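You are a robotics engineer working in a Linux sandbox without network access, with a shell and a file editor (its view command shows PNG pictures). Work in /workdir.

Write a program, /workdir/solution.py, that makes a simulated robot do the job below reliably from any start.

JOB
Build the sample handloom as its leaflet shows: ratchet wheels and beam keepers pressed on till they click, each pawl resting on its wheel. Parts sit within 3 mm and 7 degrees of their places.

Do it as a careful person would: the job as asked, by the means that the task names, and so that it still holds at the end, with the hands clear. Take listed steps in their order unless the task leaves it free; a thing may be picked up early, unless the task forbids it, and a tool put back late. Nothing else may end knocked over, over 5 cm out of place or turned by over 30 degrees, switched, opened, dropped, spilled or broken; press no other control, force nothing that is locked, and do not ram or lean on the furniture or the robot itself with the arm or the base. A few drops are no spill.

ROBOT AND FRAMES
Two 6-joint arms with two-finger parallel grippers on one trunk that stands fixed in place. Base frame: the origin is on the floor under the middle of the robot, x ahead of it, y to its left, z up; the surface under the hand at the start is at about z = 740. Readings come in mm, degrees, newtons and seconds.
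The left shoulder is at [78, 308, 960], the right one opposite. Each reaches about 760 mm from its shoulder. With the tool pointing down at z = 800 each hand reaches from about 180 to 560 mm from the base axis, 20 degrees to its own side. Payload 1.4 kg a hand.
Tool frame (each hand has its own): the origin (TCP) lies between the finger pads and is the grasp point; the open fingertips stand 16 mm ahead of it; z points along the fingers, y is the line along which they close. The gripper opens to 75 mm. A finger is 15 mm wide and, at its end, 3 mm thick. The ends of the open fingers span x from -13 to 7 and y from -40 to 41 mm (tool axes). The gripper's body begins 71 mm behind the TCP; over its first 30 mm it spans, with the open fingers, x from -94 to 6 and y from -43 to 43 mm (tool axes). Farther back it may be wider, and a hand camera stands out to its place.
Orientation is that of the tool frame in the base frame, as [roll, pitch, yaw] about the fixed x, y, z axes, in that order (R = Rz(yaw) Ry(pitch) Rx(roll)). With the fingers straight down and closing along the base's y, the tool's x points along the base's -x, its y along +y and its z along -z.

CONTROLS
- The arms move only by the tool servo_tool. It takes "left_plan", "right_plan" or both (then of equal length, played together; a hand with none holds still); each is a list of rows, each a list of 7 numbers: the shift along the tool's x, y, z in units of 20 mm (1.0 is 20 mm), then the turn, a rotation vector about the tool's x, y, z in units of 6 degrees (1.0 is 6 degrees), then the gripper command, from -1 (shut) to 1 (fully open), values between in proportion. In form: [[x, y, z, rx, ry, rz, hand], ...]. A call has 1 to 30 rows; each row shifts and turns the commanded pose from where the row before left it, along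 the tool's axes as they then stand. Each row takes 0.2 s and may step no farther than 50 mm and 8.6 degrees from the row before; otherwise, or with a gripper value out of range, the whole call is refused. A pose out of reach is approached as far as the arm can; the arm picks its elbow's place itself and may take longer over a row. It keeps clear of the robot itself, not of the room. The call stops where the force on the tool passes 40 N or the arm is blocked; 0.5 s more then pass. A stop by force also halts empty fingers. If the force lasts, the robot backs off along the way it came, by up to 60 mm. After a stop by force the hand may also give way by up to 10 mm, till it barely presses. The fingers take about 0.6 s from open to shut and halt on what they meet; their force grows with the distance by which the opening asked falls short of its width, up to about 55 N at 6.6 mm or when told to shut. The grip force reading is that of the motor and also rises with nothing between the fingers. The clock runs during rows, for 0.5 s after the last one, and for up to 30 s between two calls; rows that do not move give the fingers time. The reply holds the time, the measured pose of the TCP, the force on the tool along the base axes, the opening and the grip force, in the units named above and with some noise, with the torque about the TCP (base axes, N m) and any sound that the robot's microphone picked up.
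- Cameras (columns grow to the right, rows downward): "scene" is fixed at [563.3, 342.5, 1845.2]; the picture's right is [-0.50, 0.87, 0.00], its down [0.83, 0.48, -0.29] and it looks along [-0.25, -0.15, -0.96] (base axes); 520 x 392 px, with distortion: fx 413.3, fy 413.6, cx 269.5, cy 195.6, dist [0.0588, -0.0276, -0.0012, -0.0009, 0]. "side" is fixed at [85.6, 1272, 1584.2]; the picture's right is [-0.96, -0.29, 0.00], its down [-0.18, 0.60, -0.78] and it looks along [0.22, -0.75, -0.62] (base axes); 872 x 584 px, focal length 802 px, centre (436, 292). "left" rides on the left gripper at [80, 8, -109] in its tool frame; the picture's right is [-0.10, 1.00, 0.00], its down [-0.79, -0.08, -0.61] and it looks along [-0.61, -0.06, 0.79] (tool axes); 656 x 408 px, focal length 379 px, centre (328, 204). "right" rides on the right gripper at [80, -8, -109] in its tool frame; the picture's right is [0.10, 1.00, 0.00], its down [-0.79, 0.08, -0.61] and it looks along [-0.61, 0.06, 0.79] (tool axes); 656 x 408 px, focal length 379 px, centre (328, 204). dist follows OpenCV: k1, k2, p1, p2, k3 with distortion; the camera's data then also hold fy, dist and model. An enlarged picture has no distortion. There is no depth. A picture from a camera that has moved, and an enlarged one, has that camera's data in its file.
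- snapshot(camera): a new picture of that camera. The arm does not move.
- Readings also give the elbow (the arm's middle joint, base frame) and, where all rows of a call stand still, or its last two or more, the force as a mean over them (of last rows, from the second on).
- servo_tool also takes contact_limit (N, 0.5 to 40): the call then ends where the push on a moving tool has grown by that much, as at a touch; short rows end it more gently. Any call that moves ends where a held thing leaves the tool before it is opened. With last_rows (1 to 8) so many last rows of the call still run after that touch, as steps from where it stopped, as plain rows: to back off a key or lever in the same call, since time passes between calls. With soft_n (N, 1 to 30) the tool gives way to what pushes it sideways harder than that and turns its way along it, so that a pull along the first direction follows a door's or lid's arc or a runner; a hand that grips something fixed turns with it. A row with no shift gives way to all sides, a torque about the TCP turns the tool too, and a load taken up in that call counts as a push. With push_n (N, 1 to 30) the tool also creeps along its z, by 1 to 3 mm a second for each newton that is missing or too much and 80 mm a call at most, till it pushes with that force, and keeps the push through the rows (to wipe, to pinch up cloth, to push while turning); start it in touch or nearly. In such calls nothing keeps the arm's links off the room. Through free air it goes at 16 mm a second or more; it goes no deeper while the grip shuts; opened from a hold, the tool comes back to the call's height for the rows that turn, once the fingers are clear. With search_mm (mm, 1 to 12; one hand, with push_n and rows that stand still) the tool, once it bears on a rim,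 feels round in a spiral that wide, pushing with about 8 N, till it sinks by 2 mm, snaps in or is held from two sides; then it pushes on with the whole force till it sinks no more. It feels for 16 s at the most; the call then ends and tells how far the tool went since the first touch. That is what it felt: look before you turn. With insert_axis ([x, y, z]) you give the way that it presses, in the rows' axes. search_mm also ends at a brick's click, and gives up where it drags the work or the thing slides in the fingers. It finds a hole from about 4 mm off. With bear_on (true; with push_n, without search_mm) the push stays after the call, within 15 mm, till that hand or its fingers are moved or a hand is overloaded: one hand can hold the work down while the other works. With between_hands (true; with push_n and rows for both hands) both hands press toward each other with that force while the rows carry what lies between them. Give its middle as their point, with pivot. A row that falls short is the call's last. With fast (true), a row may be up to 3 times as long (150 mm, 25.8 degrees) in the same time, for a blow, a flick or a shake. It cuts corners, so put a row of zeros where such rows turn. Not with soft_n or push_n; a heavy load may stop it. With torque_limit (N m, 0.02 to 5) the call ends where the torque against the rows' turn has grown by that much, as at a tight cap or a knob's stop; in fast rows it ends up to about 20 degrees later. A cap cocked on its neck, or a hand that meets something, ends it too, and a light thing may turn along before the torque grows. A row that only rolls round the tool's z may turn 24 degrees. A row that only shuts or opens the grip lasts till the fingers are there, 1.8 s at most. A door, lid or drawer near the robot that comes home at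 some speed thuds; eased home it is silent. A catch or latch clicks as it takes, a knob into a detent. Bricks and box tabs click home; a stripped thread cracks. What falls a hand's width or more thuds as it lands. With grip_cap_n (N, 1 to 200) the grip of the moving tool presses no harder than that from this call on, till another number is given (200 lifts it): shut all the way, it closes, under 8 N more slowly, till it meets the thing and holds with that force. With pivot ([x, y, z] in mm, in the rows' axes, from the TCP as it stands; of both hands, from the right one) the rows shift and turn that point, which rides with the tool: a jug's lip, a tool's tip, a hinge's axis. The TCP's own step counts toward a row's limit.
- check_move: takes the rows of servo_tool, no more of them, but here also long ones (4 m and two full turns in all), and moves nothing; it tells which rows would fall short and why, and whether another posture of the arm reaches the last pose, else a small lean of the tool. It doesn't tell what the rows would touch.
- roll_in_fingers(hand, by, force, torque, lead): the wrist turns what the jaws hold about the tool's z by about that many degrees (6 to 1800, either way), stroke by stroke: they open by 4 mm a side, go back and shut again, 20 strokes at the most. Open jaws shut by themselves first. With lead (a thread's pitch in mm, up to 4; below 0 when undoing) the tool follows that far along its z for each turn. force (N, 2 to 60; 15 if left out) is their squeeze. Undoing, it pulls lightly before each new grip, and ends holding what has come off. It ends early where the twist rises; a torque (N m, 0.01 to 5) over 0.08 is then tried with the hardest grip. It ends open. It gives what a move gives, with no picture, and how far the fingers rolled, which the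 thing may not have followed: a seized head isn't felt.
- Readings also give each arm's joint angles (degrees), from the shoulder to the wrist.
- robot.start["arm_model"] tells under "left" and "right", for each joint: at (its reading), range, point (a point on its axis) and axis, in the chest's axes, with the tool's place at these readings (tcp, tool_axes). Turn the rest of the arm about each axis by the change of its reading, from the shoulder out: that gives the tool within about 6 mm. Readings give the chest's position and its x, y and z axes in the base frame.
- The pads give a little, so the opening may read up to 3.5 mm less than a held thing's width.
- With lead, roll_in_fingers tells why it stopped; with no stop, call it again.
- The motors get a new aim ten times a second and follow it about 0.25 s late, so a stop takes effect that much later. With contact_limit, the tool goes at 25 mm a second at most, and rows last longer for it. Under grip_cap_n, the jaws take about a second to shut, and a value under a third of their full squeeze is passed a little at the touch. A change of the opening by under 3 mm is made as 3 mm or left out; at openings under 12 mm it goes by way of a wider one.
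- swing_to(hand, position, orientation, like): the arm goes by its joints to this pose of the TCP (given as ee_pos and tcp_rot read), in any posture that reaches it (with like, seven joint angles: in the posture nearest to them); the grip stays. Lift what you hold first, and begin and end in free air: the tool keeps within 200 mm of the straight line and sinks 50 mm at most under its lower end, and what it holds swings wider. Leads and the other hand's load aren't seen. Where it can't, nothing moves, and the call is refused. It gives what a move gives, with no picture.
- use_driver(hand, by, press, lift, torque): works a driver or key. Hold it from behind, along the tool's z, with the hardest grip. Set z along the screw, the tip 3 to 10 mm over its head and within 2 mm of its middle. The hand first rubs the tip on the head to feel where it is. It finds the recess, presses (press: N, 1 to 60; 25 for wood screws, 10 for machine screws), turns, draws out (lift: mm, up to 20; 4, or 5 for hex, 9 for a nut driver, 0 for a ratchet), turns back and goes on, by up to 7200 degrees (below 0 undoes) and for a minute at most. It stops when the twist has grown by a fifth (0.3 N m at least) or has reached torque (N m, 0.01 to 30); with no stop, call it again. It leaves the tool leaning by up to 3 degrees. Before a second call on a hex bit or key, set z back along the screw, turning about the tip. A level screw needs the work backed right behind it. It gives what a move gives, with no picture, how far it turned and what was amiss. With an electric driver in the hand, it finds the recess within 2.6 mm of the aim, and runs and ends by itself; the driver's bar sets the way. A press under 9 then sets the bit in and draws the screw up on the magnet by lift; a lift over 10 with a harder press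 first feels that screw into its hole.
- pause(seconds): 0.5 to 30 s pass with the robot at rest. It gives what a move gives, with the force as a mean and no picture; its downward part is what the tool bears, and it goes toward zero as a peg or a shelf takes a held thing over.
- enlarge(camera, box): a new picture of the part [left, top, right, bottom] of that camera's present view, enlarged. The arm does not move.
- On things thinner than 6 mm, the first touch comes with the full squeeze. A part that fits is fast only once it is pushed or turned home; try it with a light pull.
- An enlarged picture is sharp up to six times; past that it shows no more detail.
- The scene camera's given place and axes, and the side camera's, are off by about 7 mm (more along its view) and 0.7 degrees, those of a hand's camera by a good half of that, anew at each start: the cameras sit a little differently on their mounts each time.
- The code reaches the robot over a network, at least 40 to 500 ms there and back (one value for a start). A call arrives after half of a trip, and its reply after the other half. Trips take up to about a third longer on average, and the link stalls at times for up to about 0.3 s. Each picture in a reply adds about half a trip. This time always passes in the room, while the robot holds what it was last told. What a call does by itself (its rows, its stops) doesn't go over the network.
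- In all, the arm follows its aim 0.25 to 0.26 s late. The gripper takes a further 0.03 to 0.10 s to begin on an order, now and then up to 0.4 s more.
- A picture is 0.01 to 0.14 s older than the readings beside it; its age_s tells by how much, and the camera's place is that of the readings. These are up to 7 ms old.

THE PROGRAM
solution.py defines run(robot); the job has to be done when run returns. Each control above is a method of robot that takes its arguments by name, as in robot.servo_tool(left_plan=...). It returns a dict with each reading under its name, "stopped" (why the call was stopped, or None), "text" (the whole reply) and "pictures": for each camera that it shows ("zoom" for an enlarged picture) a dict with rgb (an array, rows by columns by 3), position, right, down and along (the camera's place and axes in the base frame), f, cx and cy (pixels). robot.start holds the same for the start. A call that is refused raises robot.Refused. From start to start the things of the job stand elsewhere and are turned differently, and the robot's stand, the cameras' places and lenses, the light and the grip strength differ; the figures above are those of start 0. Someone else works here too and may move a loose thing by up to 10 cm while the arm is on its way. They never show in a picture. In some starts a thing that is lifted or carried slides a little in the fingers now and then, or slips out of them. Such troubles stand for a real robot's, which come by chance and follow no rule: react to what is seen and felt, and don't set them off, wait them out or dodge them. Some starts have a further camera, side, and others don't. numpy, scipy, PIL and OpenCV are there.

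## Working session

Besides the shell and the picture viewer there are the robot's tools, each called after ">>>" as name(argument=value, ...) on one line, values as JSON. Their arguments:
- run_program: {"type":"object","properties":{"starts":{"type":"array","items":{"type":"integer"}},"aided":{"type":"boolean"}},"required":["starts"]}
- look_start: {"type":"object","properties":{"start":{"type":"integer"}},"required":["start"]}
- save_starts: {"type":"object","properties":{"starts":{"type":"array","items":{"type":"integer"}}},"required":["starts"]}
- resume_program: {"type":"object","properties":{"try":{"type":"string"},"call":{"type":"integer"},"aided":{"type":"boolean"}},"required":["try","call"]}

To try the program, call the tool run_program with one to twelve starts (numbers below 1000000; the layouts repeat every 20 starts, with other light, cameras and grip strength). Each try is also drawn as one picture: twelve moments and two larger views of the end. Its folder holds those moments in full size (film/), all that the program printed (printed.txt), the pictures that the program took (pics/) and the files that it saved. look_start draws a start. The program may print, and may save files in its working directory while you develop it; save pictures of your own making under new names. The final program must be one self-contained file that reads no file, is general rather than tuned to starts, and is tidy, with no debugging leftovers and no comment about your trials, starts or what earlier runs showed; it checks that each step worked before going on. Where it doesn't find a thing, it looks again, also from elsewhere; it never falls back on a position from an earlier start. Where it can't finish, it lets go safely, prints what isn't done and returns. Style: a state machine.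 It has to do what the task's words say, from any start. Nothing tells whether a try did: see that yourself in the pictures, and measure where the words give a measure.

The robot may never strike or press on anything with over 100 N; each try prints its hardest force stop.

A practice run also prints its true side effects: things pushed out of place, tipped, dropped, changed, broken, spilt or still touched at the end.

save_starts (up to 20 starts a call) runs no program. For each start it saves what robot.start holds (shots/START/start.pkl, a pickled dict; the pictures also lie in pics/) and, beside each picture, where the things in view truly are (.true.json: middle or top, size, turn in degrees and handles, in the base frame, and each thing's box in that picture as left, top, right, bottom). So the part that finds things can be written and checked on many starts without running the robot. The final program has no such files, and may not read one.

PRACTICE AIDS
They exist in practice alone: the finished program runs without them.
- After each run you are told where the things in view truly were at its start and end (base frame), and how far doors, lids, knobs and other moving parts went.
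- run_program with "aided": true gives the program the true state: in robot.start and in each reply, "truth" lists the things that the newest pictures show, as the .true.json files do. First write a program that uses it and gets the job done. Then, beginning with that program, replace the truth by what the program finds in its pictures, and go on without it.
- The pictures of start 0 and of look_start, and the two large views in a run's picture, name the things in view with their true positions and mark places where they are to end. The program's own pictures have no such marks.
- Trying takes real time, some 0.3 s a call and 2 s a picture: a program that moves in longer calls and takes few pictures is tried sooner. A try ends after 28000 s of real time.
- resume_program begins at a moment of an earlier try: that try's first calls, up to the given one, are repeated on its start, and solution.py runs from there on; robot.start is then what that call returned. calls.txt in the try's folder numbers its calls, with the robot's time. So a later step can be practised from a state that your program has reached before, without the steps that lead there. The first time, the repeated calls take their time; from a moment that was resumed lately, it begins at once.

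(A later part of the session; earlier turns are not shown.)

>>> run_program(starts=[98,140,143,145,146,147,148,152,153,154,156,159])

```text
start 98: the program ran to its end; ended at 2129 s after 1492 calls; force stops 0; side effects: none; picture: runs/054_start98/film.png
truly, at the start (base frame, mm): loom base middle [333.0, 317.0, 751.0], turned -83.0 degrees; pinned loom side middle [360.0, 712.0, 801.0], turned -2.0 degrees; cross rail middle [359.0, 664.0, 771.0], turned -2.0 degrees; cloth beam middle [329.0, 85.0, 772.0], turned -88.0 degrees; pawl middle [365.0, -76.0, 751.0], turned 2.0 degrees; heddle post middle [234.0, 559.0, 804.0], turned -92.0 degrees; plain loom side middle [362.0, 766.0, 801.0], turned -2.0 degrees; cross rail middle [358.0, 622.0, 771.0], turned -2.0 degrees; warp beam middle [331.0, 21.0, 772.0], turned -88.0 degrees; pawl middle [442.0, -74.0, 751.0], turned 2.0 degrees; heddle post middle [478.0, 552.0, 804.0], turned -92.0 degrees; heddle middle [356.0, 580.0, 794.0], turned -2.0 degrees; sample shuttle middle [332.0, -27.0, 755.0], turned -88.0 degrees; beam keeper middle [198.0, -139.0, 759.0], turned 0.0 degrees; beam keeper middle [300.0, -126.0, 764.0], turned 2.0 degrees; beam keeper middle [370.0, -124.0, 764.0], turned 2.0 degrees
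truly, at the end (base frame, mm): loom base middle [332.0, 317.0, 751.0], turned -83.0 degrees; pinned loom side middle [426.0, 329.0, 800.0], turned 97.0 degrees; cross rail middle [348.0, 191.0, 814.0], turned 7.0 degrees; cloth beam middle [342.0, 233.0, 803.0], turned -83.0 degrees; pawl middle [441.0, 266.0, 830.0], turned -83.0 degrees; heddle post middle [268.0, 310.0, 800.0], turned 97.0 degrees; plain loom side middle [248.0, 308.0, 800.0], turned 97.0 degrees; cross rail middle [317.0, 445.0, 814.0], turned 7.0 degrees; warp beam middle [321.0, 402.0, 803.0], turned -83.0 degrees; pawl middle [423.0, 394.0, 831.0], turned 97.0 degrees; heddle post middle [396.0, 325.0, 800.0], turned -83.0 degrees; heddle middle [332.0, 317.0, 830.0], turned 7.0 degrees; sample shuttle middle [336.0, 283.0, 851.0], turned -83.0 degrees; beam keeper middle [427.0, 244.0, 826.0], turned 97.0 degrees; beam keeper middle [406.0, 412.0, 826.0], turned 97.0 degrees; beam keeper middle [258.0, 223.0, 826.0], turned -83.0 degrees
Setback: the keeper is not where it was.
The loom is built.

start 140: the program ran to its end; ended at 2427 s after 1566 calls; force stops 0; side effects: none; picture: runs/054_start140/film.png
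truly, at the start (base frame, mm): loom base middle [345.0, 172.0, 751.0], turned -89.0 degrees; pinned loom side middle [328.0, 560.0, 801.0], turned 3.0 degrees; cross rail middle [330.0, 512.0, 771.0], turned 3.0 degrees; cloth beam middle [358.0, -59.0, 772.0], turned -93.0 degrees; pawl middle [380.0, -223.0, 751.0], turned -3.0 degrees; heddle post middle [215.0, 397.0, 804.0], turned -87.0 degrees; plain loom side middle [325.0, 614.0, 801.0], turned 3.0 degrees; cross rail middle [333.0, 470.0, 771.0], turned 3.0 degrees; warp beam middle [355.0, -123.0, 772.0], turned -93.0 degrees; pawl middle [458.0, -227.0, 751.0], turned -3.0 degrees; heddle post middle [459.0, 411.0, 804.0], turned -87.0 degrees; heddle middle [335.0, 428.0, 794.0], turned 3.0 degrees; sample shuttle middle [352.0, -171.0, 755.0], turned -93.0 degrees; beam keeper middle [201.0, -278.0, 760.0], turned 171.0 degrees; beam keeper middle [312.0, -267.0, 764.0], turned -3.0 degrees; beam keeper middle [356.0, -289.0, 765.0], turned -3.0 degrees
truly, at the end (base frame, mm): loom base middle [344.0, 173.0, 751.0], turned -89.0 degrees; pinned loom side middle [249.0, 173.0, 800.0], turned -89.0 degrees; cross rail middle [342.0, 301.0, 814.0], turned 1.0 degrees; cloth beam middle [344.0, 259.0, 803.0], turned -90.0 degrees; pawl middle [243.0, 237.0, 830.0], turned 91.0 degrees; heddle post middle [408.0, 174.0, 800.0], turned -90.0 degrees; plain loom side middle [429.0, 174.0, 800.0], turned -89.0 degrees; cross rail middle [345.0, 45.0, 814.0], turned 1.0 degrees; warp beam middle [345.0, 89.0, 803.0], turned -89.0 degrees; pawl middle [244.0, 107.0, 831.0], turned -89.0 degrees; heddle post middle [280.0, 173.0, 800.0], turned 91.0 degrees; heddle middle [344.0, 173.0, 830.0], turned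 1.0 degrees; sample shuttle middle [345.0, 208.0, 851.0], turned -89.0 degrees; beam keeper middle [258.0, 258.0, 826.0], turned -90.0 degrees; beam keeper middle [260.0, 88.0, 826.0], turned 90.0 degrees; beam keeper middle [428.0, 259.0, 826.0], turned -89.0 degrees
Setback: the keeper is not where it was.
Setback: the keeper is not where it was.
The loom is built.

start 143: the program ran to its end; ended at 2158 s after 1564 calls; force stops 0; side effects: none; picture: runs/054_start143/film.png
truly, at the start (base frame, mm): loom base middle [343.0, 245.0, 751.0], turned -175.0 degrees; pinned loom side middle [336.0, 660.0, 801.0], turned -9.0 degrees; cross rail middle [328.0, 612.0, 771.0], turned -9.0 degrees; cloth beam middle [375.0, 45.0, 772.0], turned -98.0 degrees; pawl middle [384.0, -120.0, 751.0], turned -8.0 degrees; heddle post middle [190.0, 526.0, 804.0], turned -99.0 degrees; plain loom side middle [345.0, 713.0, 801.0], turned -9.0 degrees; cross rail middle [321.0, 571.0, 771.0], turned -9.0 degrees; warp beam middle [367.0, -18.0, 772.0], turned -98.0 degrees; pawl middle [462.0, -130.0, 751.0], turned -8.0 degrees; heddle post middle [431.0, 486.0, 804.0], turned -99.0 degrees; heddle middle [314.0, 530.0, 794.0], turned -9.0 degrees; sample shuttle middle [360.0, -66.0, 755.0], turned -98.0 degrees; beam keeper middle [243.0, -149.0, 764.0], turned -8.0 degrees; beam keeper middle [313.0, -158.0, 764.0], turned -8.0 degrees; beam keeper middle [382.0, -168.0, 764.0], turned -8.0 degrees
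truly, at the end (base frame, mm): loom base middle [343.0, 246.0, 751.0], turned -175.0 degrees; pinned loom side middle [353.0, 151.0, 800.0], turned 5.0 degrees; cross rail middle [216.0, 233.0, 814.0], turned -85.0 degrees; cloth beam middle [259.0, 238.0, 803.0], turned 5.0 degrees; pawl middle [288.0, 139.0, 830.0], turned -175.0 degrees; heddle post middle [338.0, 309.0, 800.0], turned 5.0 degrees; plain loom side middle [336.0, 330.0, 800.0], turned 5.0 degrees; cross rail middle [471.0, 257.0, 814.0], turned 95.0 degrees; warp beam middle [428.0, 254.0, 803.0], turned 5.0 degrees; pawl middle [418.0, 152.0, 831.0], turned 5.0 degrees; heddle post middle [349.0, 182.0, 800.0], turned -175.0 degrees; heddle middle [344.0, 246.0, 830.0], turned -85.0 degrees; sample shuttle middle [309.0, 243.0, 851.0], turned -175.0 degrees; beam keeper middle [267.0, 153.0, 826.0], turned 5.0 degrees; beam keeper middle [436.0, 169.0, 826.0], turned 6.0 degrees; beam keeper middle [251.0, 322.0, 826.0], turned -175.0 degrees
Setback: the keeper is not where it was.
Setback: the fingers missed the keeper.
Setback: the fingers missed the keeper.
Setback: the fingers missed the keeper.
The loom is built.

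start 145: the program ran to its end; ended at 2186 s after 1542 calls; force stops 0; side effects: none; picture: runs/054_start145/film.png
truly, at the start (base frame, mm): loom base middle [482.0, 307.0, 751.0], turned -89.0 degrees; pinned loom side middle [438.0, 687.0, 801.0], turned 2.0 degrees; cross rail middle [440.0, 639.0, 771.0], turned 2.0 degrees; cloth beam middle [423.0, 69.0, 772.0], turned -92.0 degrees; pawl middle [447.0, -94.0, 751.0], turned -2.0 degrees; heddle post middle [322.0, 527.0, 804.0], turned -88.0 degrees; plain loom side middle [436.0, 741.0, 801.0], turned 2.0 degrees; cross rail middle [441.0, 597.0, 771.0], turned 2.0 degrees; warp beam middle [421.0, 5.0, 772.0], turned -92.0 degrees; pawl middle [525.0, -96.0, 751.0], turned -2.0 degrees; heddle post middle [565.0, 535.0, 804.0], turned -88.0 degrees; heddle middle [443.0, 555.0, 794.0], turned 2.0 degrees; sample shuttle middle [418.0, -42.0, 755.0], turned -92.0 degrees; beam keeper middle [310.0, -137.0, 764.0], turned -2.0 degrees; beam keeper middle [380.0, -139.0, 764.0], turned -2.0 degrees; beam keeper middle [450.0, -142.0, 764.0], turned -2.0 degrees
truly, at the end (base frame, mm): loom base middle [386.0, 307.0, 751.0], turned -90.0 degrees; pinned loom side middle [291.0, 307.0, 800.0], turned -90.0 degrees; cross rail middle [386.0, 435.0, 814.0], turned 0.0 degrees; cloth beam middle [387.0, 392.0, 803.0], turned -90.0 degrees; pawl middle [286.0, 372.0, 831.0], turned 90.0 degrees; heddle post middle [451.0, 307.0, 800.0], turned -90.0 degrees; plain loom side middle [471.0, 307.0, 800.0], turned -90.0 degrees; cross rail middle [386.0, 179.0, 814.0], turned 0.0 degrees; warp beam middle [387.0, 222.0, 803.0], turned -90.0 degrees; pawl middle [286.0, 242.0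, 830.0], turned -90.0 degrees; heddle post middle [322.0, 307.0, 800.0], turned 90.0 degrees; heddle middle [386.0, 307.0, 830.0], turned 0.0 degrees; sample shuttle middle [386.0, 342.0, 851.0], turned -90.0 degrees; beam keeper middle [301.0, 392.0, 826.0], turned 90.0 degrees; beam keeper middle [301.0, 222.0, 826.0], turned -90.0 degrees; beam keeper middle [471.0, 392.0, 826.0], turned -90.0 degrees
The loom is built.

start 146: the program ran to its end; ended at 2901 s after 1595 calls; force stops 0; side effects: none; picture: runs/054_start146/film.png
truly, at the start (base frame, mm): loom base middle [402.0, 313.0, 751.0], turned -90.0 degrees; pinned loom side middle [317.0, 692.0, 801.0], turned 3.0 degrees; cross rail middle [319.0, 644.0, 771.0], turned 3.0 degrees; cloth beam middle [362.0, 82.0, 772.0], turned -94.0 degrees; pawl middle [382.0, -82.0, 751.0], turned -4.0 degrees; heddle post middle [203.0, 531.0, 804.0], turned -87.0 degrees; plain loom side middle [315.0, 746.0, 801.0], turned 3.0 degrees; cross rail middle [321.0, 602.0, 771.0], turned 3.0 degrees; warp beam middle [357.0, 18.0, 772.0], turned -94.0 degrees; pawl middle [459.0, -87.0, 751.0], turned -4.0 degrees; heddle post middle [446.0, 542.0, 804.0], turned -87.0 degrees; heddle middle [323.0, 560.0, 794.0], turned 3.0 degrees; sample shuttle middle [354.0, -30.0, 755.0], turned -94.0 degrees; beam keeper middle [243.0, -121.0, 764.0], turned -4.0 degrees; beam keeper middle [219.0, 67.0, 753.0], turned 165.0 degrees; beam keeper middle [383.0, -130.0, 764.0], turned -4.0 degrees
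truly, at the end (base frame, mm): loom base middle [403.0, 313.0, 751.0], turned -90.0 degrees; pinned loom side middle [308.0, 313.0, 800.0], turned -90.0 degrees; cross rail middle [403.0, 441.0, 814.0], turned 0.0 degrees; cloth beam middle [404.0, 397.0, 803.0], turned -90.0 degrees; pawl middle [302.0, 378.0, 830.0], turned 89.0 degrees; heddle post middle [467.0, 312.0, 800.0], turned -90.0 degrees; plain loom side middle [488.0, 312.0, 800.0], turned -90.0 degrees; cross rail middle [402.0, 185.0, 814.0], turned 0.0 degrees; warp beam middle [403.0, 228.0, 803.0], turned -90.0 degrees; pawl middle [302.0, 248.0, 830.0], turned -90.0 degrees; heddle post middle [339.0, 314.0, 800.0], turned 90.0 degrees; heddle middle [404.0, 313.0, 830.0], turned -1.0 degrees; sample shuttle middle [404.0, 348.0, 851.0], turned -90.0 degrees; beam keeper middle [318.0, 398.0, 826.0], turned 90.0 degrees; beam keeper middle [317.0, 228.0, 826.0], turned -90.0 degrees; beam keeper middle [488.0, 397.0, 826.0], turned 90.0 degrees
Setback: the keeper is not where it was.
The loom is built.

start 147: the program ran to its end; ended at 2185 s after 1547 calls; force stops 0; side effects: none; picture: runs/054_start147/film.png
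truly, at the start (base frame, mm): loom base middle [372.0, 260.0, 751.0], turned -90.0 degrees; pinned loom side middle [330.0, 644.0, 801.0], turned 3.0 degrees; cross rail middle [332.0, 596.0, 771.0], turned 3.0 degrees; cloth beam middle [355.0, 22.0, 772.0], turned -94.0 degrees; pawl middle [374.0, -142.0, 751.0], turned -4.0 degrees; heddle post middle [215.0, 483.0, 804.0], turned -87.0 degrees; plain loom side middle [328.0, 698.0, 801.0], turned 3.0 degrees; cross rail middle [334.0, 554.0, 771.0], turned 3.0 degrees; warp beam middle [351.0, -42.0, 772.0], turned -94.0 degrees; pawl middle [452.0, -147.0, 751.0], turned -4.0 degrees; heddle post middle [459.0, 494.0, 804.0], turned -87.0 degrees; heddle middle [336.0, 512.0, 794.0], turned 3.0 degrees; sample shuttle middle [347.0, -89.0, 755.0], turned -94.0 degrees; beam keeper middle [214.0, -86.0, 753.0], turned -8.0 degrees; beam keeper middle [305.0, -185.0, 764.0], turned -4.0 degrees; beam keeper middle [375.0, -190.0, 764.0], turned -4.0 degrees
truly, at the end (base frame, mm): loom base middle [373.0, 259.0, 751.0], turned -89.0 degrees; pinned loom side middle [278.0, 257.0, 800.0], turned -89.0 degrees; cross rail middle [371.0, 386.0, 814.0], turned 1.0 degrees; cloth beam middle [373.0, 343.0, 803.0], turned -89.0 degrees; pawl middle [272.0, 322.0, 830.0], turned 91.0 degrees; heddle post middle [438.0, 259.0, 800.0], turned -89.0 degrees; plain loom side middle [458.0, 259.0, 800.0], turned -89.0 degrees; cross rail middle [374.0, 131.0, 814.0], turned 1.0 degrees; warp beam middle [375.0, 174.0, 803.0], turned -89.0 degrees; pawl middle [274.0, 192.0, 831.0], turned -89.0 degrees; heddle post middle [310.0, 258.0, 800.0], turned 91.0 degrees; heddle middle [374.0, 258.0, 830.0], turned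 1.0 degrees; sample shuttle middle [375.0, 293.0, 851.0], turned -89.0 degrees; beam keeper middle [287.0, 342.0, 826.0], turned 91.0 degrees; beam keeper middle [289.0, 172.0, 826.0], turned 91.0 degrees; beam keeper middle [457.0, 344.0, 826.0], turned 92.0 degrees
Setback: the keeper is not where it was.
The loom is built.

start 148: the program ran to its end; ended at 2663 s after 1563 calls; force stops 0; side effects: none; picture: runs/054_start148/film.png
truly, at the start (base frame, mm): loom base middle [413.0, 201.0, 751.0], turned -174.0 degrees; pinned loom side middle [352.0, 565.0, 801.0], turned 1.0 degrees; cross rail middle [353.0, 517.0, 771.0], turned 1.0 degrees; cloth beam middle [370.0, -25.0, 772.0], turned -92.0 degrees; pawl middle [395.0, -188.0, 751.0], turned -2.0 degrees; heddle post middle [233.0, 406.0, 804.0], turned -89.0 degrees; plain loom side middle [350.0, 619.0, 801.0], turned 1.0 degrees; cross rail middle [354.0, 475.0, 771.0], turned 1.0 degrees; warp beam middle [368.0, -89.0, 772.0], turned -92.0 degrees; pawl middle [473.0, -190.0, 751.0], turned -2.0 degrees; heddle post middle [477.0, 412.0, 804.0], turned -89.0 degrees; heddle middle [355.0, 433.0, 794.0], turned 1.0 degrees; sample shuttle middle [366.0, -137.0, 755.0], turned -92.0 degrees; beam keeper middle [258.0, -231.0, 764.0], turned -2.0 degrees; beam keeper middle [328.0, -234.0, 764.0], turned -2.0 degrees; beam keeper middle [560.0, -247.0, 747.0], turned -93.0 degrees
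truly, at the end (base frame, mm): loom base middle [383.0, 203.0, 751.0], turned -179.0 degrees; pinned loom side middle [384.0, 108.0, 800.0], turned 1.0 degrees; cross rail middle [254.0, 200.0, 814.0], turned -89.0 degrees; cloth beam middle [297.0, 202.0, 803.0], turned 1.0 degrees; pawl middle [319.0, 101.0, 830.0], turned -179.0 degrees; heddle post middle [382.0, 267.0, 800.0], turned 1.0 degrees; plain loom side middle [381.0, 288.0, 800.0], turned 1.0 degrees; cross rail middle [510.0, 205.0, 814.0], turned 91.0 degrees; warp beam middle [467.0, 205.0, 803.0], turned 1.0 degrees; pawl middle [449.0, 104.0, 830.0], turned 1.0 degrees; heddle post middle [384.0, 139.0, 800.0], turned -179.0 degrees; heddle middle [384.0, 203.0, 830.0], turned -89.0 degrees; sample shuttle middle [347.0, 203.0, 851.0], turned -179.0 degrees; beam keeper middle [299.0, 117.0, 826.0], turned -180.0 degrees; beam keeper middle [469.0, 119.0, 826.0], turned 1.0 degrees; beam keeper middle [296.0, 287.0, 826.0], turned -179.0 degrees
Setback: the left arm was stopped: stopped in row 6 (left hand): the held thing left the tool; the commanded pose is now the measured one.
Setback: the keeper is not where it was.
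The loom is built.

start 152: the program ran to its end; ended at 2053 s after 1462 calls; force stops 0; side effects: none; picture: runs/054_start152/film.png
truly, at the start (base frame, mm): loom base middle [341.0, 250.0, 751.0], turned -178.0 degrees; pinned loom side middle [305.0, 628.0, 801.0], turned 4.0 degrees; cross rail middle [308.0, 581.0, 771.0], turned 4.0 degrees; cloth beam middle [356.0, 41.0, 772.0], turned -93.0 degrees; pawl middle [378.0, -122.0, 751.0], turned -3.0 degrees; heddle post middle [193.0, 465.0, 804.0], turned -86.0 degrees; plain loom side middle [301.0, 682.0, 801.0], turned 4.0 degrees; cross rail middle [310.0, 539.0, 771.0], turned 4.0 degrees; warp beam middle [353.0, -22.0, 772.0], turned -93.0 degrees; pawl middle [456.0, -126.0, 751.0], turned -3.0 degrees; heddle post middle [436.0, 480.0, 804.0], turned -86.0 degrees; heddle middle [313.0, 497.0, 794.0], turned 4.0 degrees; sample shuttle middle [350.0, -70.0, 755.0], turned -93.0 degrees; beam keeper middle [212.0, -51.0, 753.0], turned -176.0 degrees; beam keeper middle [309.0, -166.0, 764.0], turned -3.0 degrees; beam keeper middle [379.0, -170.0, 764.0], turned -3.0 degrees
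truly, at the end (base frame, mm): loom base middle [341.0, 252.0, 751.0], turned -178.0 degrees; pinned loom side middle [343.0, 157.0, 800.0], turned 2.0 degrees; cross rail middle [212.0, 247.0, 814.0], turned -88.0 degrees; cloth beam middle [255.0, 249.0, 803.0], turned 2.0 degrees; pawl middle [278.0, 149.0, 830.0], turned -178.0 degrees; heddle post middle [339.0, 316.0, 800.0], turned 2.0 degrees; plain loom side middle [337.0, 337.0, 800.0], turned 2.0 degrees; cross rail middle [468.0, 255.0, 814.0], turned 92.0 degrees; warp beam middle [425.0, 255.0, 803.0], turned 2.0 degrees; pawl middle [408.0, 153.0, 831.0], turned 2.0 degrees; heddle post middle [343.0, 188.0, 800.0], turned -178.0 degrees; heddle middle [341.0, 253.0, 830.0], turned -89.0 degrees; sample shuttle middle [305.0, 251.0, 851.0], turned -178.0 degrees; beam keeper middle [258.0, 164.0, 826.0], turned 1.0 degrees; beam keeper middle [428.0, 169.0, 826.0], turned 2.0 degrees; beam keeper middle [253.0, 334.0, 826.0], turned -179.0 degrees
Setback: the keeper is not where it was.
The loom is built.

start 153: the program ran to its end; ended at 181 s after 96 calls; force stops 0; side effects: none; picture: runs/054_start153/film.png
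truly, at the start (base frame, mm): loom base middle [418.0, 177.0, 751.0], turned -88.0 degrees; pinned loom side middle [455.0, 554.0, 801.0], turned 1.0 degrees; cross rail middle [456.0, 506.0, 771.0], turned 1.0 degrees; cloth beam middle [405.0, -57.0, 772.0], turned -88.0 degrees; pawl middle [443.0, -217.0, 751.0], turned 2.0 degrees; heddle post middle [335.0, 397.0, 804.0], turned -89.0 degrees; plain loom side middle [455.0, 608.0, 801.0], turned 1.0 degrees; cross rail middle [456.0, 464.0, 771.0], turned 1.0 degrees; warp beam middle [408.0, -121.0, 772.0], turned -88.0 degrees; pawl middle [520.0, -214.0, 751.0], turned 2.0 degrees; heddle post middle [579.0, 399.0, 804.0], turned -89.0 degrees; heddle middle [457.0, 422.0, 794.0], turned 1.0 degrees; sample shuttle middle [409.0, -169.0, 755.0], turned -88.0 degrees; beam keeper middle [309.0, -271.0, 764.0], turned 2.0 degrees; beam keeper middle [379.0, -268.0, 764.0], turned 2.0 degrees; beam keeper middle [449.0, -265.0, 764.0], turned 2.0 degrees
truly, at the end (base frame, mm): loom base middle [418.0, 177.0, 751.0], turned -88.0 degrees; pinned loom side middle [455.0, 554.0, 801.0], turned 1.0 degrees; cross rail middle [456.0, 506.0, 771.0], turned 1.0 degrees; cloth beam middle [405.0, -57.0, 772.0], turned -88.0 degrees; pawl middle [443.0, -217.0, 751.0], turned 2.0 degrees; heddle post middle [335.0, 397.0, 804.0], turned -89.0 degrees; plain loom side middle [455.0, 608.0, 801.0], turned 1.0 degrees; cross rail middle [456.0, 464.0, 771.0], turned 1.0 degrees; warp beam middle [408.0, -121.0, 772.0], turned -88.0 degrees; pawl middle [520.0, -214.0, 751.0], turned 2.0 degrees; heddle post middle [579.0, 399.0, 804.0], turned -89.0 degrees; heddle middle [457.0, 422.0, 794.0], turned 1.0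 degrees; sample shuttle middle [409.0, -169.0, 755.0], turned -88.0 degrees; beam keeper middle [309.0, -271.0, 764.0], turned 2.0 degrees; beam keeper middle [379.0, -268.0, 764.0], turned 2.0 degrees; beam keeper middle [449.0, -265.0, 764.0], turned 2.0 degrees
Setback: the plain side is not where it was.
Setback: the frame tray is not to be seen.
Setback: the frame tray is not to be seen.
Setback: the frame tray is not to be seen.
Setback: the frame tray is not to be seen.
Setback: the frame tray is not to be seen.
Setback: the frame tray is not to be seen.

start 154: the program ran to its end; ended at 3706 s after 2150 calls; force stops 0; side effects: none; picture: runs/054_start154/film.png
truly, at the start (base frame, mm): loom base middle [421.0, 236.0, 751.0], turned 166.0 degrees; pinned loom side middle [419.0, 654.0, 801.0], turned 2.0 degrees; cross rail middle [421.0, 606.0, 771.0], turned 2.0 degrees; cloth beam middle [414.0, 28.0, 772.0], turned -85.0 degrees; pawl middle [458.0, -131.0, 751.0], turned 5.0 degrees; heddle post middle [303.0, 494.0, 804.0], turned -88.0 degrees; plain loom side middle [417.0, 708.0, 801.0], turned 2.0 degrees; cross rail middle [422.0, 564.0, 771.0], turned 2.0 degrees; warp beam middle [419.0, -36.0, 772.0], turned -85.0 degrees; pawl middle [535.0, -124.0, 751.0], turned 5.0 degrees; heddle post middle [546.0, 502.0, 804.0], turned -88.0 degrees; heddle middle [424.0, 522.0, 794.0], turned 2.0 degrees; sample shuttle middle [423.0, -84.0, 755.0], turned -85.0 degrees; beam keeper middle [326.0, -190.0, 764.0], turned 5.0 degrees; beam keeper middle [283.0, -7.0, 753.0], turned 18.0 degrees; beam keeper middle [465.0, -178.0, 764.0], turned 5.0 degrees
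truly, at the end (base frame, mm): loom base middle [384.0, 237.0, 751.0], turned 170.0 degrees; pinned loom side middle [369.0, 143.0, 800.0], turned -10.0 degrees; cross rail middle [258.0, 258.0, 814.0], turned -100.0 degrees; cloth beam middle [301.0, 252.0, 803.0], turned -10.0 degrees; pawl middle [304.0, 148.0, 831.0], turned 170.0 degrees; heddle post middle [395.0, 300.0, 800.0], turned -10.0 degrees; plain loom side middle [398.0, 321.0, 800.0], turned -10.0 degrees; cross rail middle [510.0, 215.0, 814.0], turned 80.0 degrees; warp beam middle [468.0, 223.0, 803.0], turned -9.0 degrees; pawl middle [432.0, 127.0, 830.0], turned -10.0 degrees; heddle post middle [374.0, 174.0, 800.0], turned 170.0 degrees; heddle middle [385.0, 238.0, 830.0], turned 80.0 degrees; sample shuttle middle [350.0, 243.0, 851.0], turned 171.0 degrees; beam keeper middle [287.0, 167.0, 826.0], turned 170.0 degrees; beam keeper middle [454.0, 139.0, 826.0], turned 171.0 degrees; beam keeper middle [315.0, 335.0, 826.0], turned 170.0 degrees
Setback: the pinned side is not where it was.
Setback: the keeper is not where it was.
Setback: the keeper does not click.
Setback: the pawl does not go in with this grip.
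The loom is built.

start 156: the program ran to its end; ended at 2762 s after 1955 calls; force stops 0; side effects: none; picture: runs/054_start156/film.png
truly, at the start (base frame, mm): loom base middle [490.0, 195.0, 751.0], turned -12.0 degrees; pinned loom side middle [498.0, 578.0, 801.0], turned -6.0 degrees; cross rail middle [493.0, 530.0, 771.0], turned -6.0 degrees; cloth beam middle [467.0, -21.0, 772.0], turned -90.0 degrees; pawl middle [496.0, -183.0, 751.0], turned 0.0 degrees; heddle post middle [360.0, 436.0, 804.0], turned -96.0 degrees; plain loom side middle [503.0, 632.0, 801.0], turned -6.0 degrees; cross rail middle [488.0, 489.0, 771.0], turned -6.0 degrees; warp beam middle [466.0, -85.0, 772.0], turned -90.0 degrees; pawl middle [574.0, -183.0, 751.0], turned 0.0 degrees; heddle post middle [603.0, 410.0, 804.0], turned -96.0 degrees; heddle middle [484.0, 447.0, 794.0], turned -6.0 degrees; sample shuttle middle [466.0, -133.0, 755.0], turned -90.0 degrees; beam keeper middle [360.0, -230.0, 764.0], turned 0.0 degrees; beam keeper middle [430.0, -231.0, 764.0], turned 0.0 degrees; beam keeper middle [339.0, -64.0, 753.0], turned -30.0 degrees
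truly, at the end (base frame, mm): loom base middle [420.0, 194.0, 751.0], turned 4.0 degrees; pinned loom side middle [413.0, 289.0, 800.0], turned -176.0 degrees; cross rail middle [547.0, 202.0, 814.0], turned -86.0 degrees; cloth beam middle [504.0, 199.0, 803.0], turned -176.0 degrees; pawl middle [478.0, 299.0, 830.0], turned 4.0 degrees; heddle post middle [424.0, 130.0, 800.0], turned -177.0 degrees; plain loom side middle [425.0, 109.0, 800.0], turned -176.0 degrees; cross rail middle [291.0, 187.0, 814.0], turned -86.0 degrees; warp beam middle [334.0, 188.0, 803.0], turned -176.0 degrees; pawl middle [348.0, 290.0, 830.0], turned -177.0 degrees; heddle post middle [416.0, 258.0, 800.0], turned 4.0 degrees; heddle middle [421.0, 194.0, 830.0], turned -87.0 degrees; sample shuttle middle [454.0, 197.0, 851.0], turned 4.0 degrees; beam keeper middle [499.0, 284.0, 826.0], turned 4.0 degrees; beam keeper middle [329.0, 274.0, 826.0], turned 4.0 degrees; beam keeper middle [510.0, 115.0, 826.0], turned -176.0 degrees
Setback: the wheel is not in the fingers as it was.
Setback: the wheel does not click.
Setback: the keeper is not where it was.
The loom is built.

start 159: the program ran to its end; ended at 3078 s after 1779 calls; force stops 0; side effects: none; picture: runs/054_start159/film.png
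truly, at the start (base frame, mm): loom base middle [401.0, 161.0, 751.0], turned -91.0 degrees; pinned loom side middle [345.0, 552.0, 801.0], turned 0.0 degrees; cross rail middle [345.0, 504.0, 771.0], turned 0.0 degrees; cloth beam middle [314.0, -80.0, 772.0], turned -93.0 degrees; pawl middle [336.0, -243.0, 751.0], turned -3.0 degrees; heddle post middle [224.0, 395.0, 804.0], turned -90.0 degrees; plain loom side middle [345.0, 606.0, 801.0], turned 0.0 degrees; cross rail middle [346.0, 462.0, 771.0], turned 0.0 degrees; warp beam middle [311.0, -144.0, 772.0], turned -93.0 degrees; pawl middle [414.0, -248.0, 751.0], turned -3.0 degrees; heddle post middle [468.0, 396.0, 804.0], turned -90.0 degrees; heddle middle [346.0, 420.0, 794.0], turned 0.0 degrees; sample shuttle middle [308.0, -192.0, 755.0], turned -93.0 degrees; beam keeper middle [198.0, -284.0, 764.0], turned -3.0 degrees; beam keeper middle [268.0, -288.0, 764.0], turned -3.0 degrees; beam keeper middle [176.0, -62.0, 753.0], turned 174.0 degrees
truly, at the end (base frame, mm): loom base middle [402.0, 161.0, 751.0], turned -91.0 degrees; pinned loom side middle [307.0, 163.0, 800.0], turned -91.0 degrees; cross rail middle [404.0, 289.0, 814.0], turned -1.0 degrees; cloth beam middle [404.0, 247.0, 803.0], turned -91.0 degrees; pawl middle [303.0, 228.0, 831.0], turned 89.0 degrees; heddle post middle [466.0, 160.0, 800.0], turned -91.0 degrees; plain loom side middle [487.0, 160.0, 800.0], turned -91.0 degrees; cross rail middle [399.0, 34.0, 814.0], turned -1.0 degrees; warp beam middle [401.0, 77.0, 803.0], turned 89.0 degrees; pawl middle [299.0, 98.0, 831.0], turned -91.0 degrees; heddle post middle [338.0, 162.0, 800.0], turned 89.0 degrees; heddle middle [401.0, 161.0, 830.0], turned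 -1.0 degrees; sample shuttle middle [402.0, 197.0, 851.0], turned 89.0 degrees; beam keeper middle [318.0, 248.0, 826.0], turned 89.0 degrees; beam keeper middle [315.0, 78.0, 826.0], turned 89.0 degrees; beam keeper middle [486.0, 75.0, 826.0], turned 89.0 degrees
Setback: the keeper is not where it was.
Setback: the keeper is not where it was.
Setback: the pawl does not go in with this grip.
Setback: the shuttle is not where it was.
The loom is built.
```

```bash
cd /workdir; grep -vE "PLAN|^[0-9]+ +(L|B[0-9])" runs/054_start153/log.txt | cut -c1-220 | head -75; ls runs/054_start153 | head -40 | tr '\n' ' '
```

```text
0 == rise  clock 0 real 0
4 == survey  clock 10 real 3
5    fit 1  sc 168 cam [-0. -0. -0.] 0.0 | fittings tray 0.87/257 [-0.8 -0.9 -5.8] 0.8 | cloth beam 0.86/79 [-1.5 -1.  -5.3] 0.8 | warp beam 0.76/115  | shuttle 0.87/63  | wheel 0.39/23  | wheel 0.48/23  | pawl 0.75/20  
5    fit 2  sc 41 cam [-0. -0. -0.] 0.0 | fittings tray 0.21/263 [ 1.6 -9.  -1.9] 2.5 | cloth beam 0.41/17 [  1.9 -13.3  -1.7] 2.5 | warp beam 0.22/45  | shuttle 0.29/65  | wheel 0.03/29  | wheel 0.24/29  | pawl 0.00/28 
5    fit 3  sc 36 cam [-0. -0. -0.] 0.0 | fittings tray 0.21/263 [ 3.9  0.5 -6. ] 0.4 | warp beam 0.32/31 [ 4.   0.5 -5.8] 0.4 | shuttle 0.36/64  | wheel 0.00/33  | wheel 0.10/30  | pawl 0.00/28  | pawl 0.00/28  | keeper
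5    fit 4  sc 34 cam [-0. -0. -0.] 0.0 | fittings tray 0.19/260 [-10.1   1.1   0.9] 0.6 | wheel 0.29/31 [-11.2   0.5   0.7] 0.6 | wheel 0.31/32  | pawl 0.00/29  | pawl 0.00/28  | keeper 0.47/15  | keeper 0.47/15  | keep
5    fit 5  sc 48 cam [-0. -0. -0.] 0.0 | base 0.60/254 [ 1.4 -2.  -9.6] 1.0 0.1s
5    fit 6  sc 47 cam [-0. -0. -0.] 0.0 | base 0.61/249 [  1.   -0.  -18.2] 0.8 0.1s
5    fit 7  sc 63 cam [-0. -0. -0.] 0.0 | base 0.69/257 [ 1.6 -0.7 -4.1] 0.7 0.1s
5    fit 8  sc 31 cam [-0. -0. -0.] 0.0 | base 0.35/260 [ 9.7 -2.2  3.6] 1.6 0.1s
5    fit 9  sc 92 cam [-0. -0. -0.] 0.0 | frame tray 0.40/256 [ 1.7  0.8 -2. ] 0.5 | plain side 0.25/104 [ 1.4  0.6 -2.4] 0.5 | pinned side 0.39/130  | rail 0.49/71  | rail 0.73/74  | heddle 0.23/77  | post 0.37/30  | po
5    fit 10  sc 98 cam [-0. -0. -0.] 0.0 | frame tray 0.36/260 [ 2.7 -2.4 -2.4] 1.7 | plain side 0.48/145 [-0.9 -2.2 -3.1] 1.7 | pinned side 0.36/155  | rail 0.54/70  | rail 0.51/69  | heddle 0.50/44  | post 0.07/14  | p
5    fit 11  sc 92 cam [-0. -0. -0.] 0.0 | frame tray 0.41/256 [ 1.7  4.8 -2.1] 0.4 | plain side 0.27/103 [ 1.5  4.6 -2.5] 0.4 | pinned side 0.38/130  | rail 0.52/71  | rail 0.73/74  | heddle 0.25/77  | post 0.33/30  | p
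5    fit 12  sc 58 cam [-0. -0. -0.] 0.0 | frame tray 0.19/257 [ 3.8 10.9 -7.4] 3.3 | plain side 0.05/137 [ 1.5  5.3 -6.4] 3.3 | pinned side 0.23/141  | rail 0.22/76  | rail 0.16/76  | heddle 0.28/80  | post 0.26/31  | p
5    fit 13  sc 35 cam [-0. -0. -0.] 0.0 | leaflet 1.00/93 [ 2.8 -1.6  1.3] 0.3 0.1s
5    fit 14  sc 12 cam [-0. -0. -0.] 0.0 | leaflet 0.35/106 [-13.6  -2.   -2.8] 0.8 0.1s
5    fit 15  sc 35 cam [-0. -0. -0.] 0.0 | leaflet 1.00/93 [-1.2 -1.6  1.2] 0.3 0.1s
5    fit 16  sc 10 cam [-0. -0. -0.] 0.0 | leaflet 0.46/87 [-0.4  2.  -7.1] 2.2 0.1s
8    fit 17  sc 605 cam [6.4 7.6 8.4] 0.7 | fittings tray 0.80/771 [-3.4  1.7  0. ] 0.2 | base 0.75/1005 [-4.8  2.7 -0. ] 0.3 | frame tray 0.33/760  | leaflet 1.00/93  | trunk 0.96/197  9.4s
8 == calibrate  clock 10 real 34
10    fit 18  sc 41 cam [-2.5 -1.8  5.7] 0.2 | finger 0.97/60 [0. 0. 0.] 0.0 | finger 0.95/59 [0. 0. 0.] 0.0 0.4s
10    fit 19  sc 133 cam [-10.    6.8  -4. ] 4.0 | fittings tray 0.96/140 [0. 0. 0.] 0.0 | base 0.96/138 [ 0.  0. -0.] 0.0 | frame tray 0.28/123  | cloth beam 0.88/65  | plain side 0.01/154  | pinned side 0.08/149  3.7s
12    fit 20  sc 82 cam [-2.4 -1.8  5.7] 0.2 | finger 0.97/120 [0. 0. 0.] 0.0 | finger 0.97/118 [0. 0. 0.] 0.0 0.7s
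12    fit 21  sc 77 cam [ -1.3 -10.8   8.2] 2.6 | base 0.77/144 [ 0.  0. -0.] 0.0 | frame tray 0.37/118 [0. 0. 0.] 0.0 | plain side 0.21/154  | pinned side 0.17/150  3.0s
14    fit 22  sc 123 cam [-2.4 -1.7  5.8] 0.2 | finger 0.96/180 [0. 0. 0.] 0.0 | finger 0.96/177 [0. 0. 0.] 0.0 0.7s
14    fit 23  sc 177 cam [-8.9 11.7  0.3] 3.6 | fittings tray 0.92/130 [0. 0. 0.] 0.0 | base 0.91/149 [ 0.  0. -0.] 0.0 | frame tray 0.45/139  | cloth beam 0.79/85  | warp beam 0.75/99  | plain side 0.07/151  | pinned si
16    fit 24  sc 165 cam [-2.4 -1.7  5.8] 0.2 | finger 0.95/240 [0. 0. 0.] 0.0 | finger 0.97/236 [0. 0. 0.] 0.0 1.0s
16    fit 25  sc 167 cam [-2.2  4.8 -2.3] 0.7 | fittings tray 0.88/140 [0. 0. 0.] 0.0 | base 0.96/150 [ 0.  0. -0.] 0.0 | frame tray 0.28/145  | cloth beam 0.87/84  | warp beam 0.75/77  | plain side 0.04/157  | pinned si
18    fit 26  sc 208 cam [-2.4 -1.8  5.8] 0.2 | finger 0.96/300 [0. 0. 0.] 0.0 | finger 0.96/295 [0. 0. 0.] 0.0 1.0s
18    fit 27  sc 202 cam [-4.  -0.3 -2. ] 0.7 | fittings tray 0.93/150 [0. 0. 0.] 0.0 | base 0.97/152 [ 0.  0. -0.] 0.0 | frame tray 0.33/73  | cloth beam 0.89/109  | warp beam 0.80/122  | plain side 0.21/153  | pinned s
20    fit 28  sc 245 cam [-2.4 -1.7  5.7] 0.2 | finger 0.96/360 [0. 0. 0.] 0.0 | finger 0.96/354 [0. 0. 0.] 0.0 1.1s
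20    fit 29  sc 57 cam [ 0.6 -0.1  0.5] 0.3 | base 0.84/73 [ 0.  0. -0.] 0.0 | frame tray 0.50/116 [0. 0. 0.] 0.0 | plain side 0.10/151  | pinned side 0.23/150  1.9s
22    fit 30  sc 286 cam [-2.4 -1.7  5.7] 0.3 | finger 0.95/420 [0. 0. 0.] 0.0 | finger 0.96/413 [0. 0. 0.] 0.0 1.1s
22    fit 31  sc 138 cam [ 0.1 -0.4  0.5] 0.2 | fittings tray 0.92/145 [0. 0. 0.] 0.0 | base 0.97/147 [ 0.  0. -0.] 0.0 | frame tray 0.03/58  | cloth beam 0.80/88  | warp beam 0.64/76  | plain side 0.01/146  | pinned sid
24    fit 32  sc 329 cam [-2.4 -1.6  5.7] 0.3 | finger 0.96/480 [0. 0. 0.] 0.0 | finger 0.96/472 [0. 0. 0.] 0.0 0.8s
24    fit 33  sc 201 cam [0.7 0.9 0.5] 0.1 | fittings tray 0.87/153 [0. 0. 0.] 0.0 | base 0.98/155 [ 0.  0. -0.] 0.0 | frame tray 0.38/101  | cloth beam 0.82/133  | warp beam 0.70/148  | plain side 0.10/150  | pinned sid
26    fit 34  sc 369 cam [-2.4 -1.6  5.7] 0.3 | finger 0.96/540 [0. 0. 0.] 0.0 | finger 0.95/531 [0. 0. 0.] 0.0 1.9s
26    fit 35  sc 76 cam [-1.3 -1.1  0.5] 0.2 | base 0.98/143 [ 0.  0. -0.] 0.0 | frame tray 0.29/141 [0. 0. 0.] 0.0 | plain side 0.01/138  | pinned side 0.12/146  1.3s
28    fit 36  sc 412 cam [-2.4 -1.6  5.7] 0.3 | finger 0.95/600 [0. 0. 0.] 0.0 | finger 0.95/590 [0. 0. 0.] 0.0 1.1s
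28    fit 37  sc 190 cam [-0.2 -0.4 -1.1] 0.3 | fittings tray 0.93/151 [0. 0. 0.] 0.0 | base 0.96/150 [ 0.  0. -0.] 0.0 | frame tray 0.36/67  | cloth beam 0.91/110  | warp beam 0.88/103  | plain side 0.11/149  | pinned s
31    fit 38  sc 41 cam [-4.3 -0.3  3.9] 0.0 | finger 0.98/58 [0. 0. 0.] 0.0 | finger 0.95/59 [0. 0. 0.] 0.0 0.2s
31    fit 39  sc 194 cam [-9.9  9.2 -0.7] 2.2 | fittings tray 0.91/146 [0. 0. 0.] 0.0 | base 0.98/150 [ 0.  0. -0.] 0.0 | frame tray 0.30/83  | cloth beam 0.92/117  | warp beam 0.89/132  | plain side 0.19/147  | pinned s
33    fit 40  sc 79 cam [-4.4 -0.3  3.9] 0.1 | finger 0.96/116 [0. 0. 0.] 0.0 | finger 0.96/118 [0. 0. 0.] 0.0 0.5s
33    fit 41  sc 159 cam [-2.   2.2 -0.4] 0.6 | fittings tray 0.96/142 [0. 0. 0.] 0.0 | base 0.90/151 [ 0.  0. -0.] 0.0 | frame tray 0.16/51  | cloth beam 0.80/155  | plain side 0.28/145  | pinned side 0.33/79  2.7s
35    fit 42  sc 120 cam [-4.4 -0.3  3.9] 0.2 | finger 0.96/174 [0. 0. 0.] 0.0 | finger 0.95/177 [0. 0. 0.] 0.0 0.5s
35    fit 43  sc 160 cam [-2.4 -1.1 -1. ] 0.7 | fittings tray 0.84/153 [0. 0. 0.] 0.0 | base 0.86/143 [ 0.  0. -0.] 0.0 | frame tray 0.03/36  | cloth beam 0.68/145  | warp beam 0.73/153  | plain side 0.19/107  | pinned s
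37    fit 44  sc 163 cam [-4.5 -0.3  3.9] 0.2 | finger 0.97/232 [0. 0. 0.] 0.0 | finger 0.95/236 [0. 0. 0.] 0.0 0.4s
37    fit 45  sc 193 cam [-0.   2.8 -1.8] 0.5 | fittings tray 0.85/149 [0. 0. 0.] 0.0 | base 0.97/156 [ 0.  0. -0.] 0.0 | frame tray 0.25/57  | cloth beam 0.91/126  | warp beam 0.81/150  | plain side 0.14/150  | pinned s
39    fit 46  sc 206 cam [-4.5 -0.3  3.9] 0.1 | finger 0.98/290 [0. 0. 0.] 0.0 | finger 0.96/295 [0. 0. 0.] 0.0 0.7s
39    fit 47  sc 193 cam [ 0.4  1.3 -0.3] 0.2 | fittings tray 0.95/152 [0. 0. 0.] 0.0 | base 0.99/153 [ 0.  0. -0.] 0.0 | cloth beam 0.91/149  | warp beam 0.83/150  1.5s
41    fit 48  sc 247 cam [-4.5 -0.3  3.9] 0.2 | finger 0.97/348 [0. 0. 0.] 0.0 | finger 0.96/354 [0. 0. 0.] 0.0 1.3s
41    fit 49  sc 208 cam [-0.6  1.   0.4] 0.3 | fittings tray 0.93/146 [0. 0. 0.] 0.0 | base 0.98/150 [ 0.  0. -0.] 0.0 | frame tray 0.28/85  | cloth beam 0.75/143  | warp beam 0.88/156  | plain side 0.20/128  | pinned s
42 == lay_out  clock 86 real 133
42    EFFORT [412.7 184. ] 92 2082.1
42    EFFORT [412.7 184. ] -88 78.7
42    EFFORT [427.7 184. ] -88 9.7
42 == choose  clock 86 real 342
42 == plan plain side clock 86 real 342
42 == spot plain side clock 86 real 342
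45    fit 50  sc 76 cam [-0.4 -0.2 -0.3] 0.2 | plain side 0.04/160 [-0.2 -0.1 -0. ] 2.1 | base 0.97/166 [ 0.1  0.  -0. ] 0.0 | frame tray 0.37/149  0.8s
45    SETBACK the plain side is not where it was
45 == recover plain side clock 121 real 352
49 == search plain side clock 126 real 354
51    fit 51  sc 273 cam [-0.  0.  0.] 0.0 | fittings tray 0.78/262 [0.2 0.1 0. ] 0.0 | cloth beam 0.76/176 [0.1 0.1 0. ] 0.0 | warp beam 0.78/260  | shuttle 0.79/135  | wheel 0.73/62  | wheel 0.66/62  | pawl 0.83/64  | 
52    fit 52  sc 64 cam [-0.  0.  0.] 0.0 | base 0.77/266 [-0.1 -0.1 -0. ] 0.1 0.3s
53    fit 53  sc 130 cam [-0.  0.  0.] 0.0 | frame tray 0.31/250 [-0.1  0.5  0. ] 0.1 | plain side 0.13/237 [-0.2  0.5  0. ] 0.1 | pinned side 0.28/262  | rail 0.30/155  | rail 0.80/163  | heddle 0.14/174  | post 0.13/61
54    fit 54  sc 91 cam [-0.  0.  0.] 0.0 | frame tray 0.39/250 [-0.4  2.9  1. ] 1.0 | plain side 0.20/104 [-0.9  2.1 -0.9] 1.0 | pinned side 0.43/129  | rail 0.59/71  | rail 0.72/75  | heddle 0.27/77  | post 0.19/27  | 
54    fit 55  sc 56 cam [-0.  0.  0.] 0.0 | frame tray 0.15/253 [12.  11.1  1. ] 0.5 | plain side 0.17/105 [12.7 10.7  0.9] 0.5 | pinned side 0.26/121  | rail 0.18/72  | rail 0.36/77  | heddle 0.30/76  | post 0.11/27  | 
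54    fit 56  sc 69 cam [-0.  0.  0.] 0.0 | frame tray 0.27/257 [-14.5  -5.2  -3.2] 2.0 | plain side 0.16/103 [-18.3  -6.2  -4.4] 2.0 | pinned side 0.36/130  | rail 0.45/71  | rail 0.30/74  | heddle 0.16/77  | post 0.21/
54    fit 57  sc 49 cam [-0.  0.  0.] 0.0 | frame tray 0.17/254 [ 2.8 -3.3  0.9] 1.2 | plain side 0.10/120 [ 1.7 -5.4  0. ] 1.2 | pinned side 0.24/127  | rail 0.26/69  | rail 0.14/73  | heddle 0.05/74  | post 0.11/27  | 
54    SETBACK the frame tray is not to be seen
54 == recover plain side clock 130 real 368
58 == search plain side clock 139 real 370
59    fit 58  sc 272 cam [-0.  0.  0.] 0.0 | fittings tray 0.78/262 [0. 0. 0.] 0.0 | cloth beam 0.76/176 [0. 0. 0.] 0.0 | warp beam 0.78/260  | shuttle 0.79/135  | wheel 0.73/62  | wheel 0.65/62  | pawl 0.83/64  | pawl 0
60    fit 59  sc 64 cam [-0.  0.  0.] 0.0 | base 0.78/264 [ 0.  0. -0.] 0.0 0.2s
calls.pk calls.txt f0001_5.jpg f0002_5.jpg f0003_5.jpg f0004_5.jpg f0005_5.jpg f0006_5.jpg f0007_5.jpg f0008_5.jpg f0009_5.jpg f0010_5.jpg f0011_5.jpg f0012_5.jpg f0013_5.jpg f0014_5.jpg f0015_5.jpg f0016_5.jpg f0017_8.jpg f0018_10.jpg f0019_10.jpg f0020_12.jpg f0021_12.jpg f0022_14.jpg f0023_14.jpg f0024_16.jpg f0025_16.jpg f0026_18.jpg f0027_18.jpg f0028_20.jpg f0029_20.jpg f0030_22.jpg f0031_22.jpg f0032_24.jpg f0033_24.jpg f0034_26.jpg f0035_26.jpg f0036_28.jpg f0037_28.jpg f0038_31.jpg 
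```

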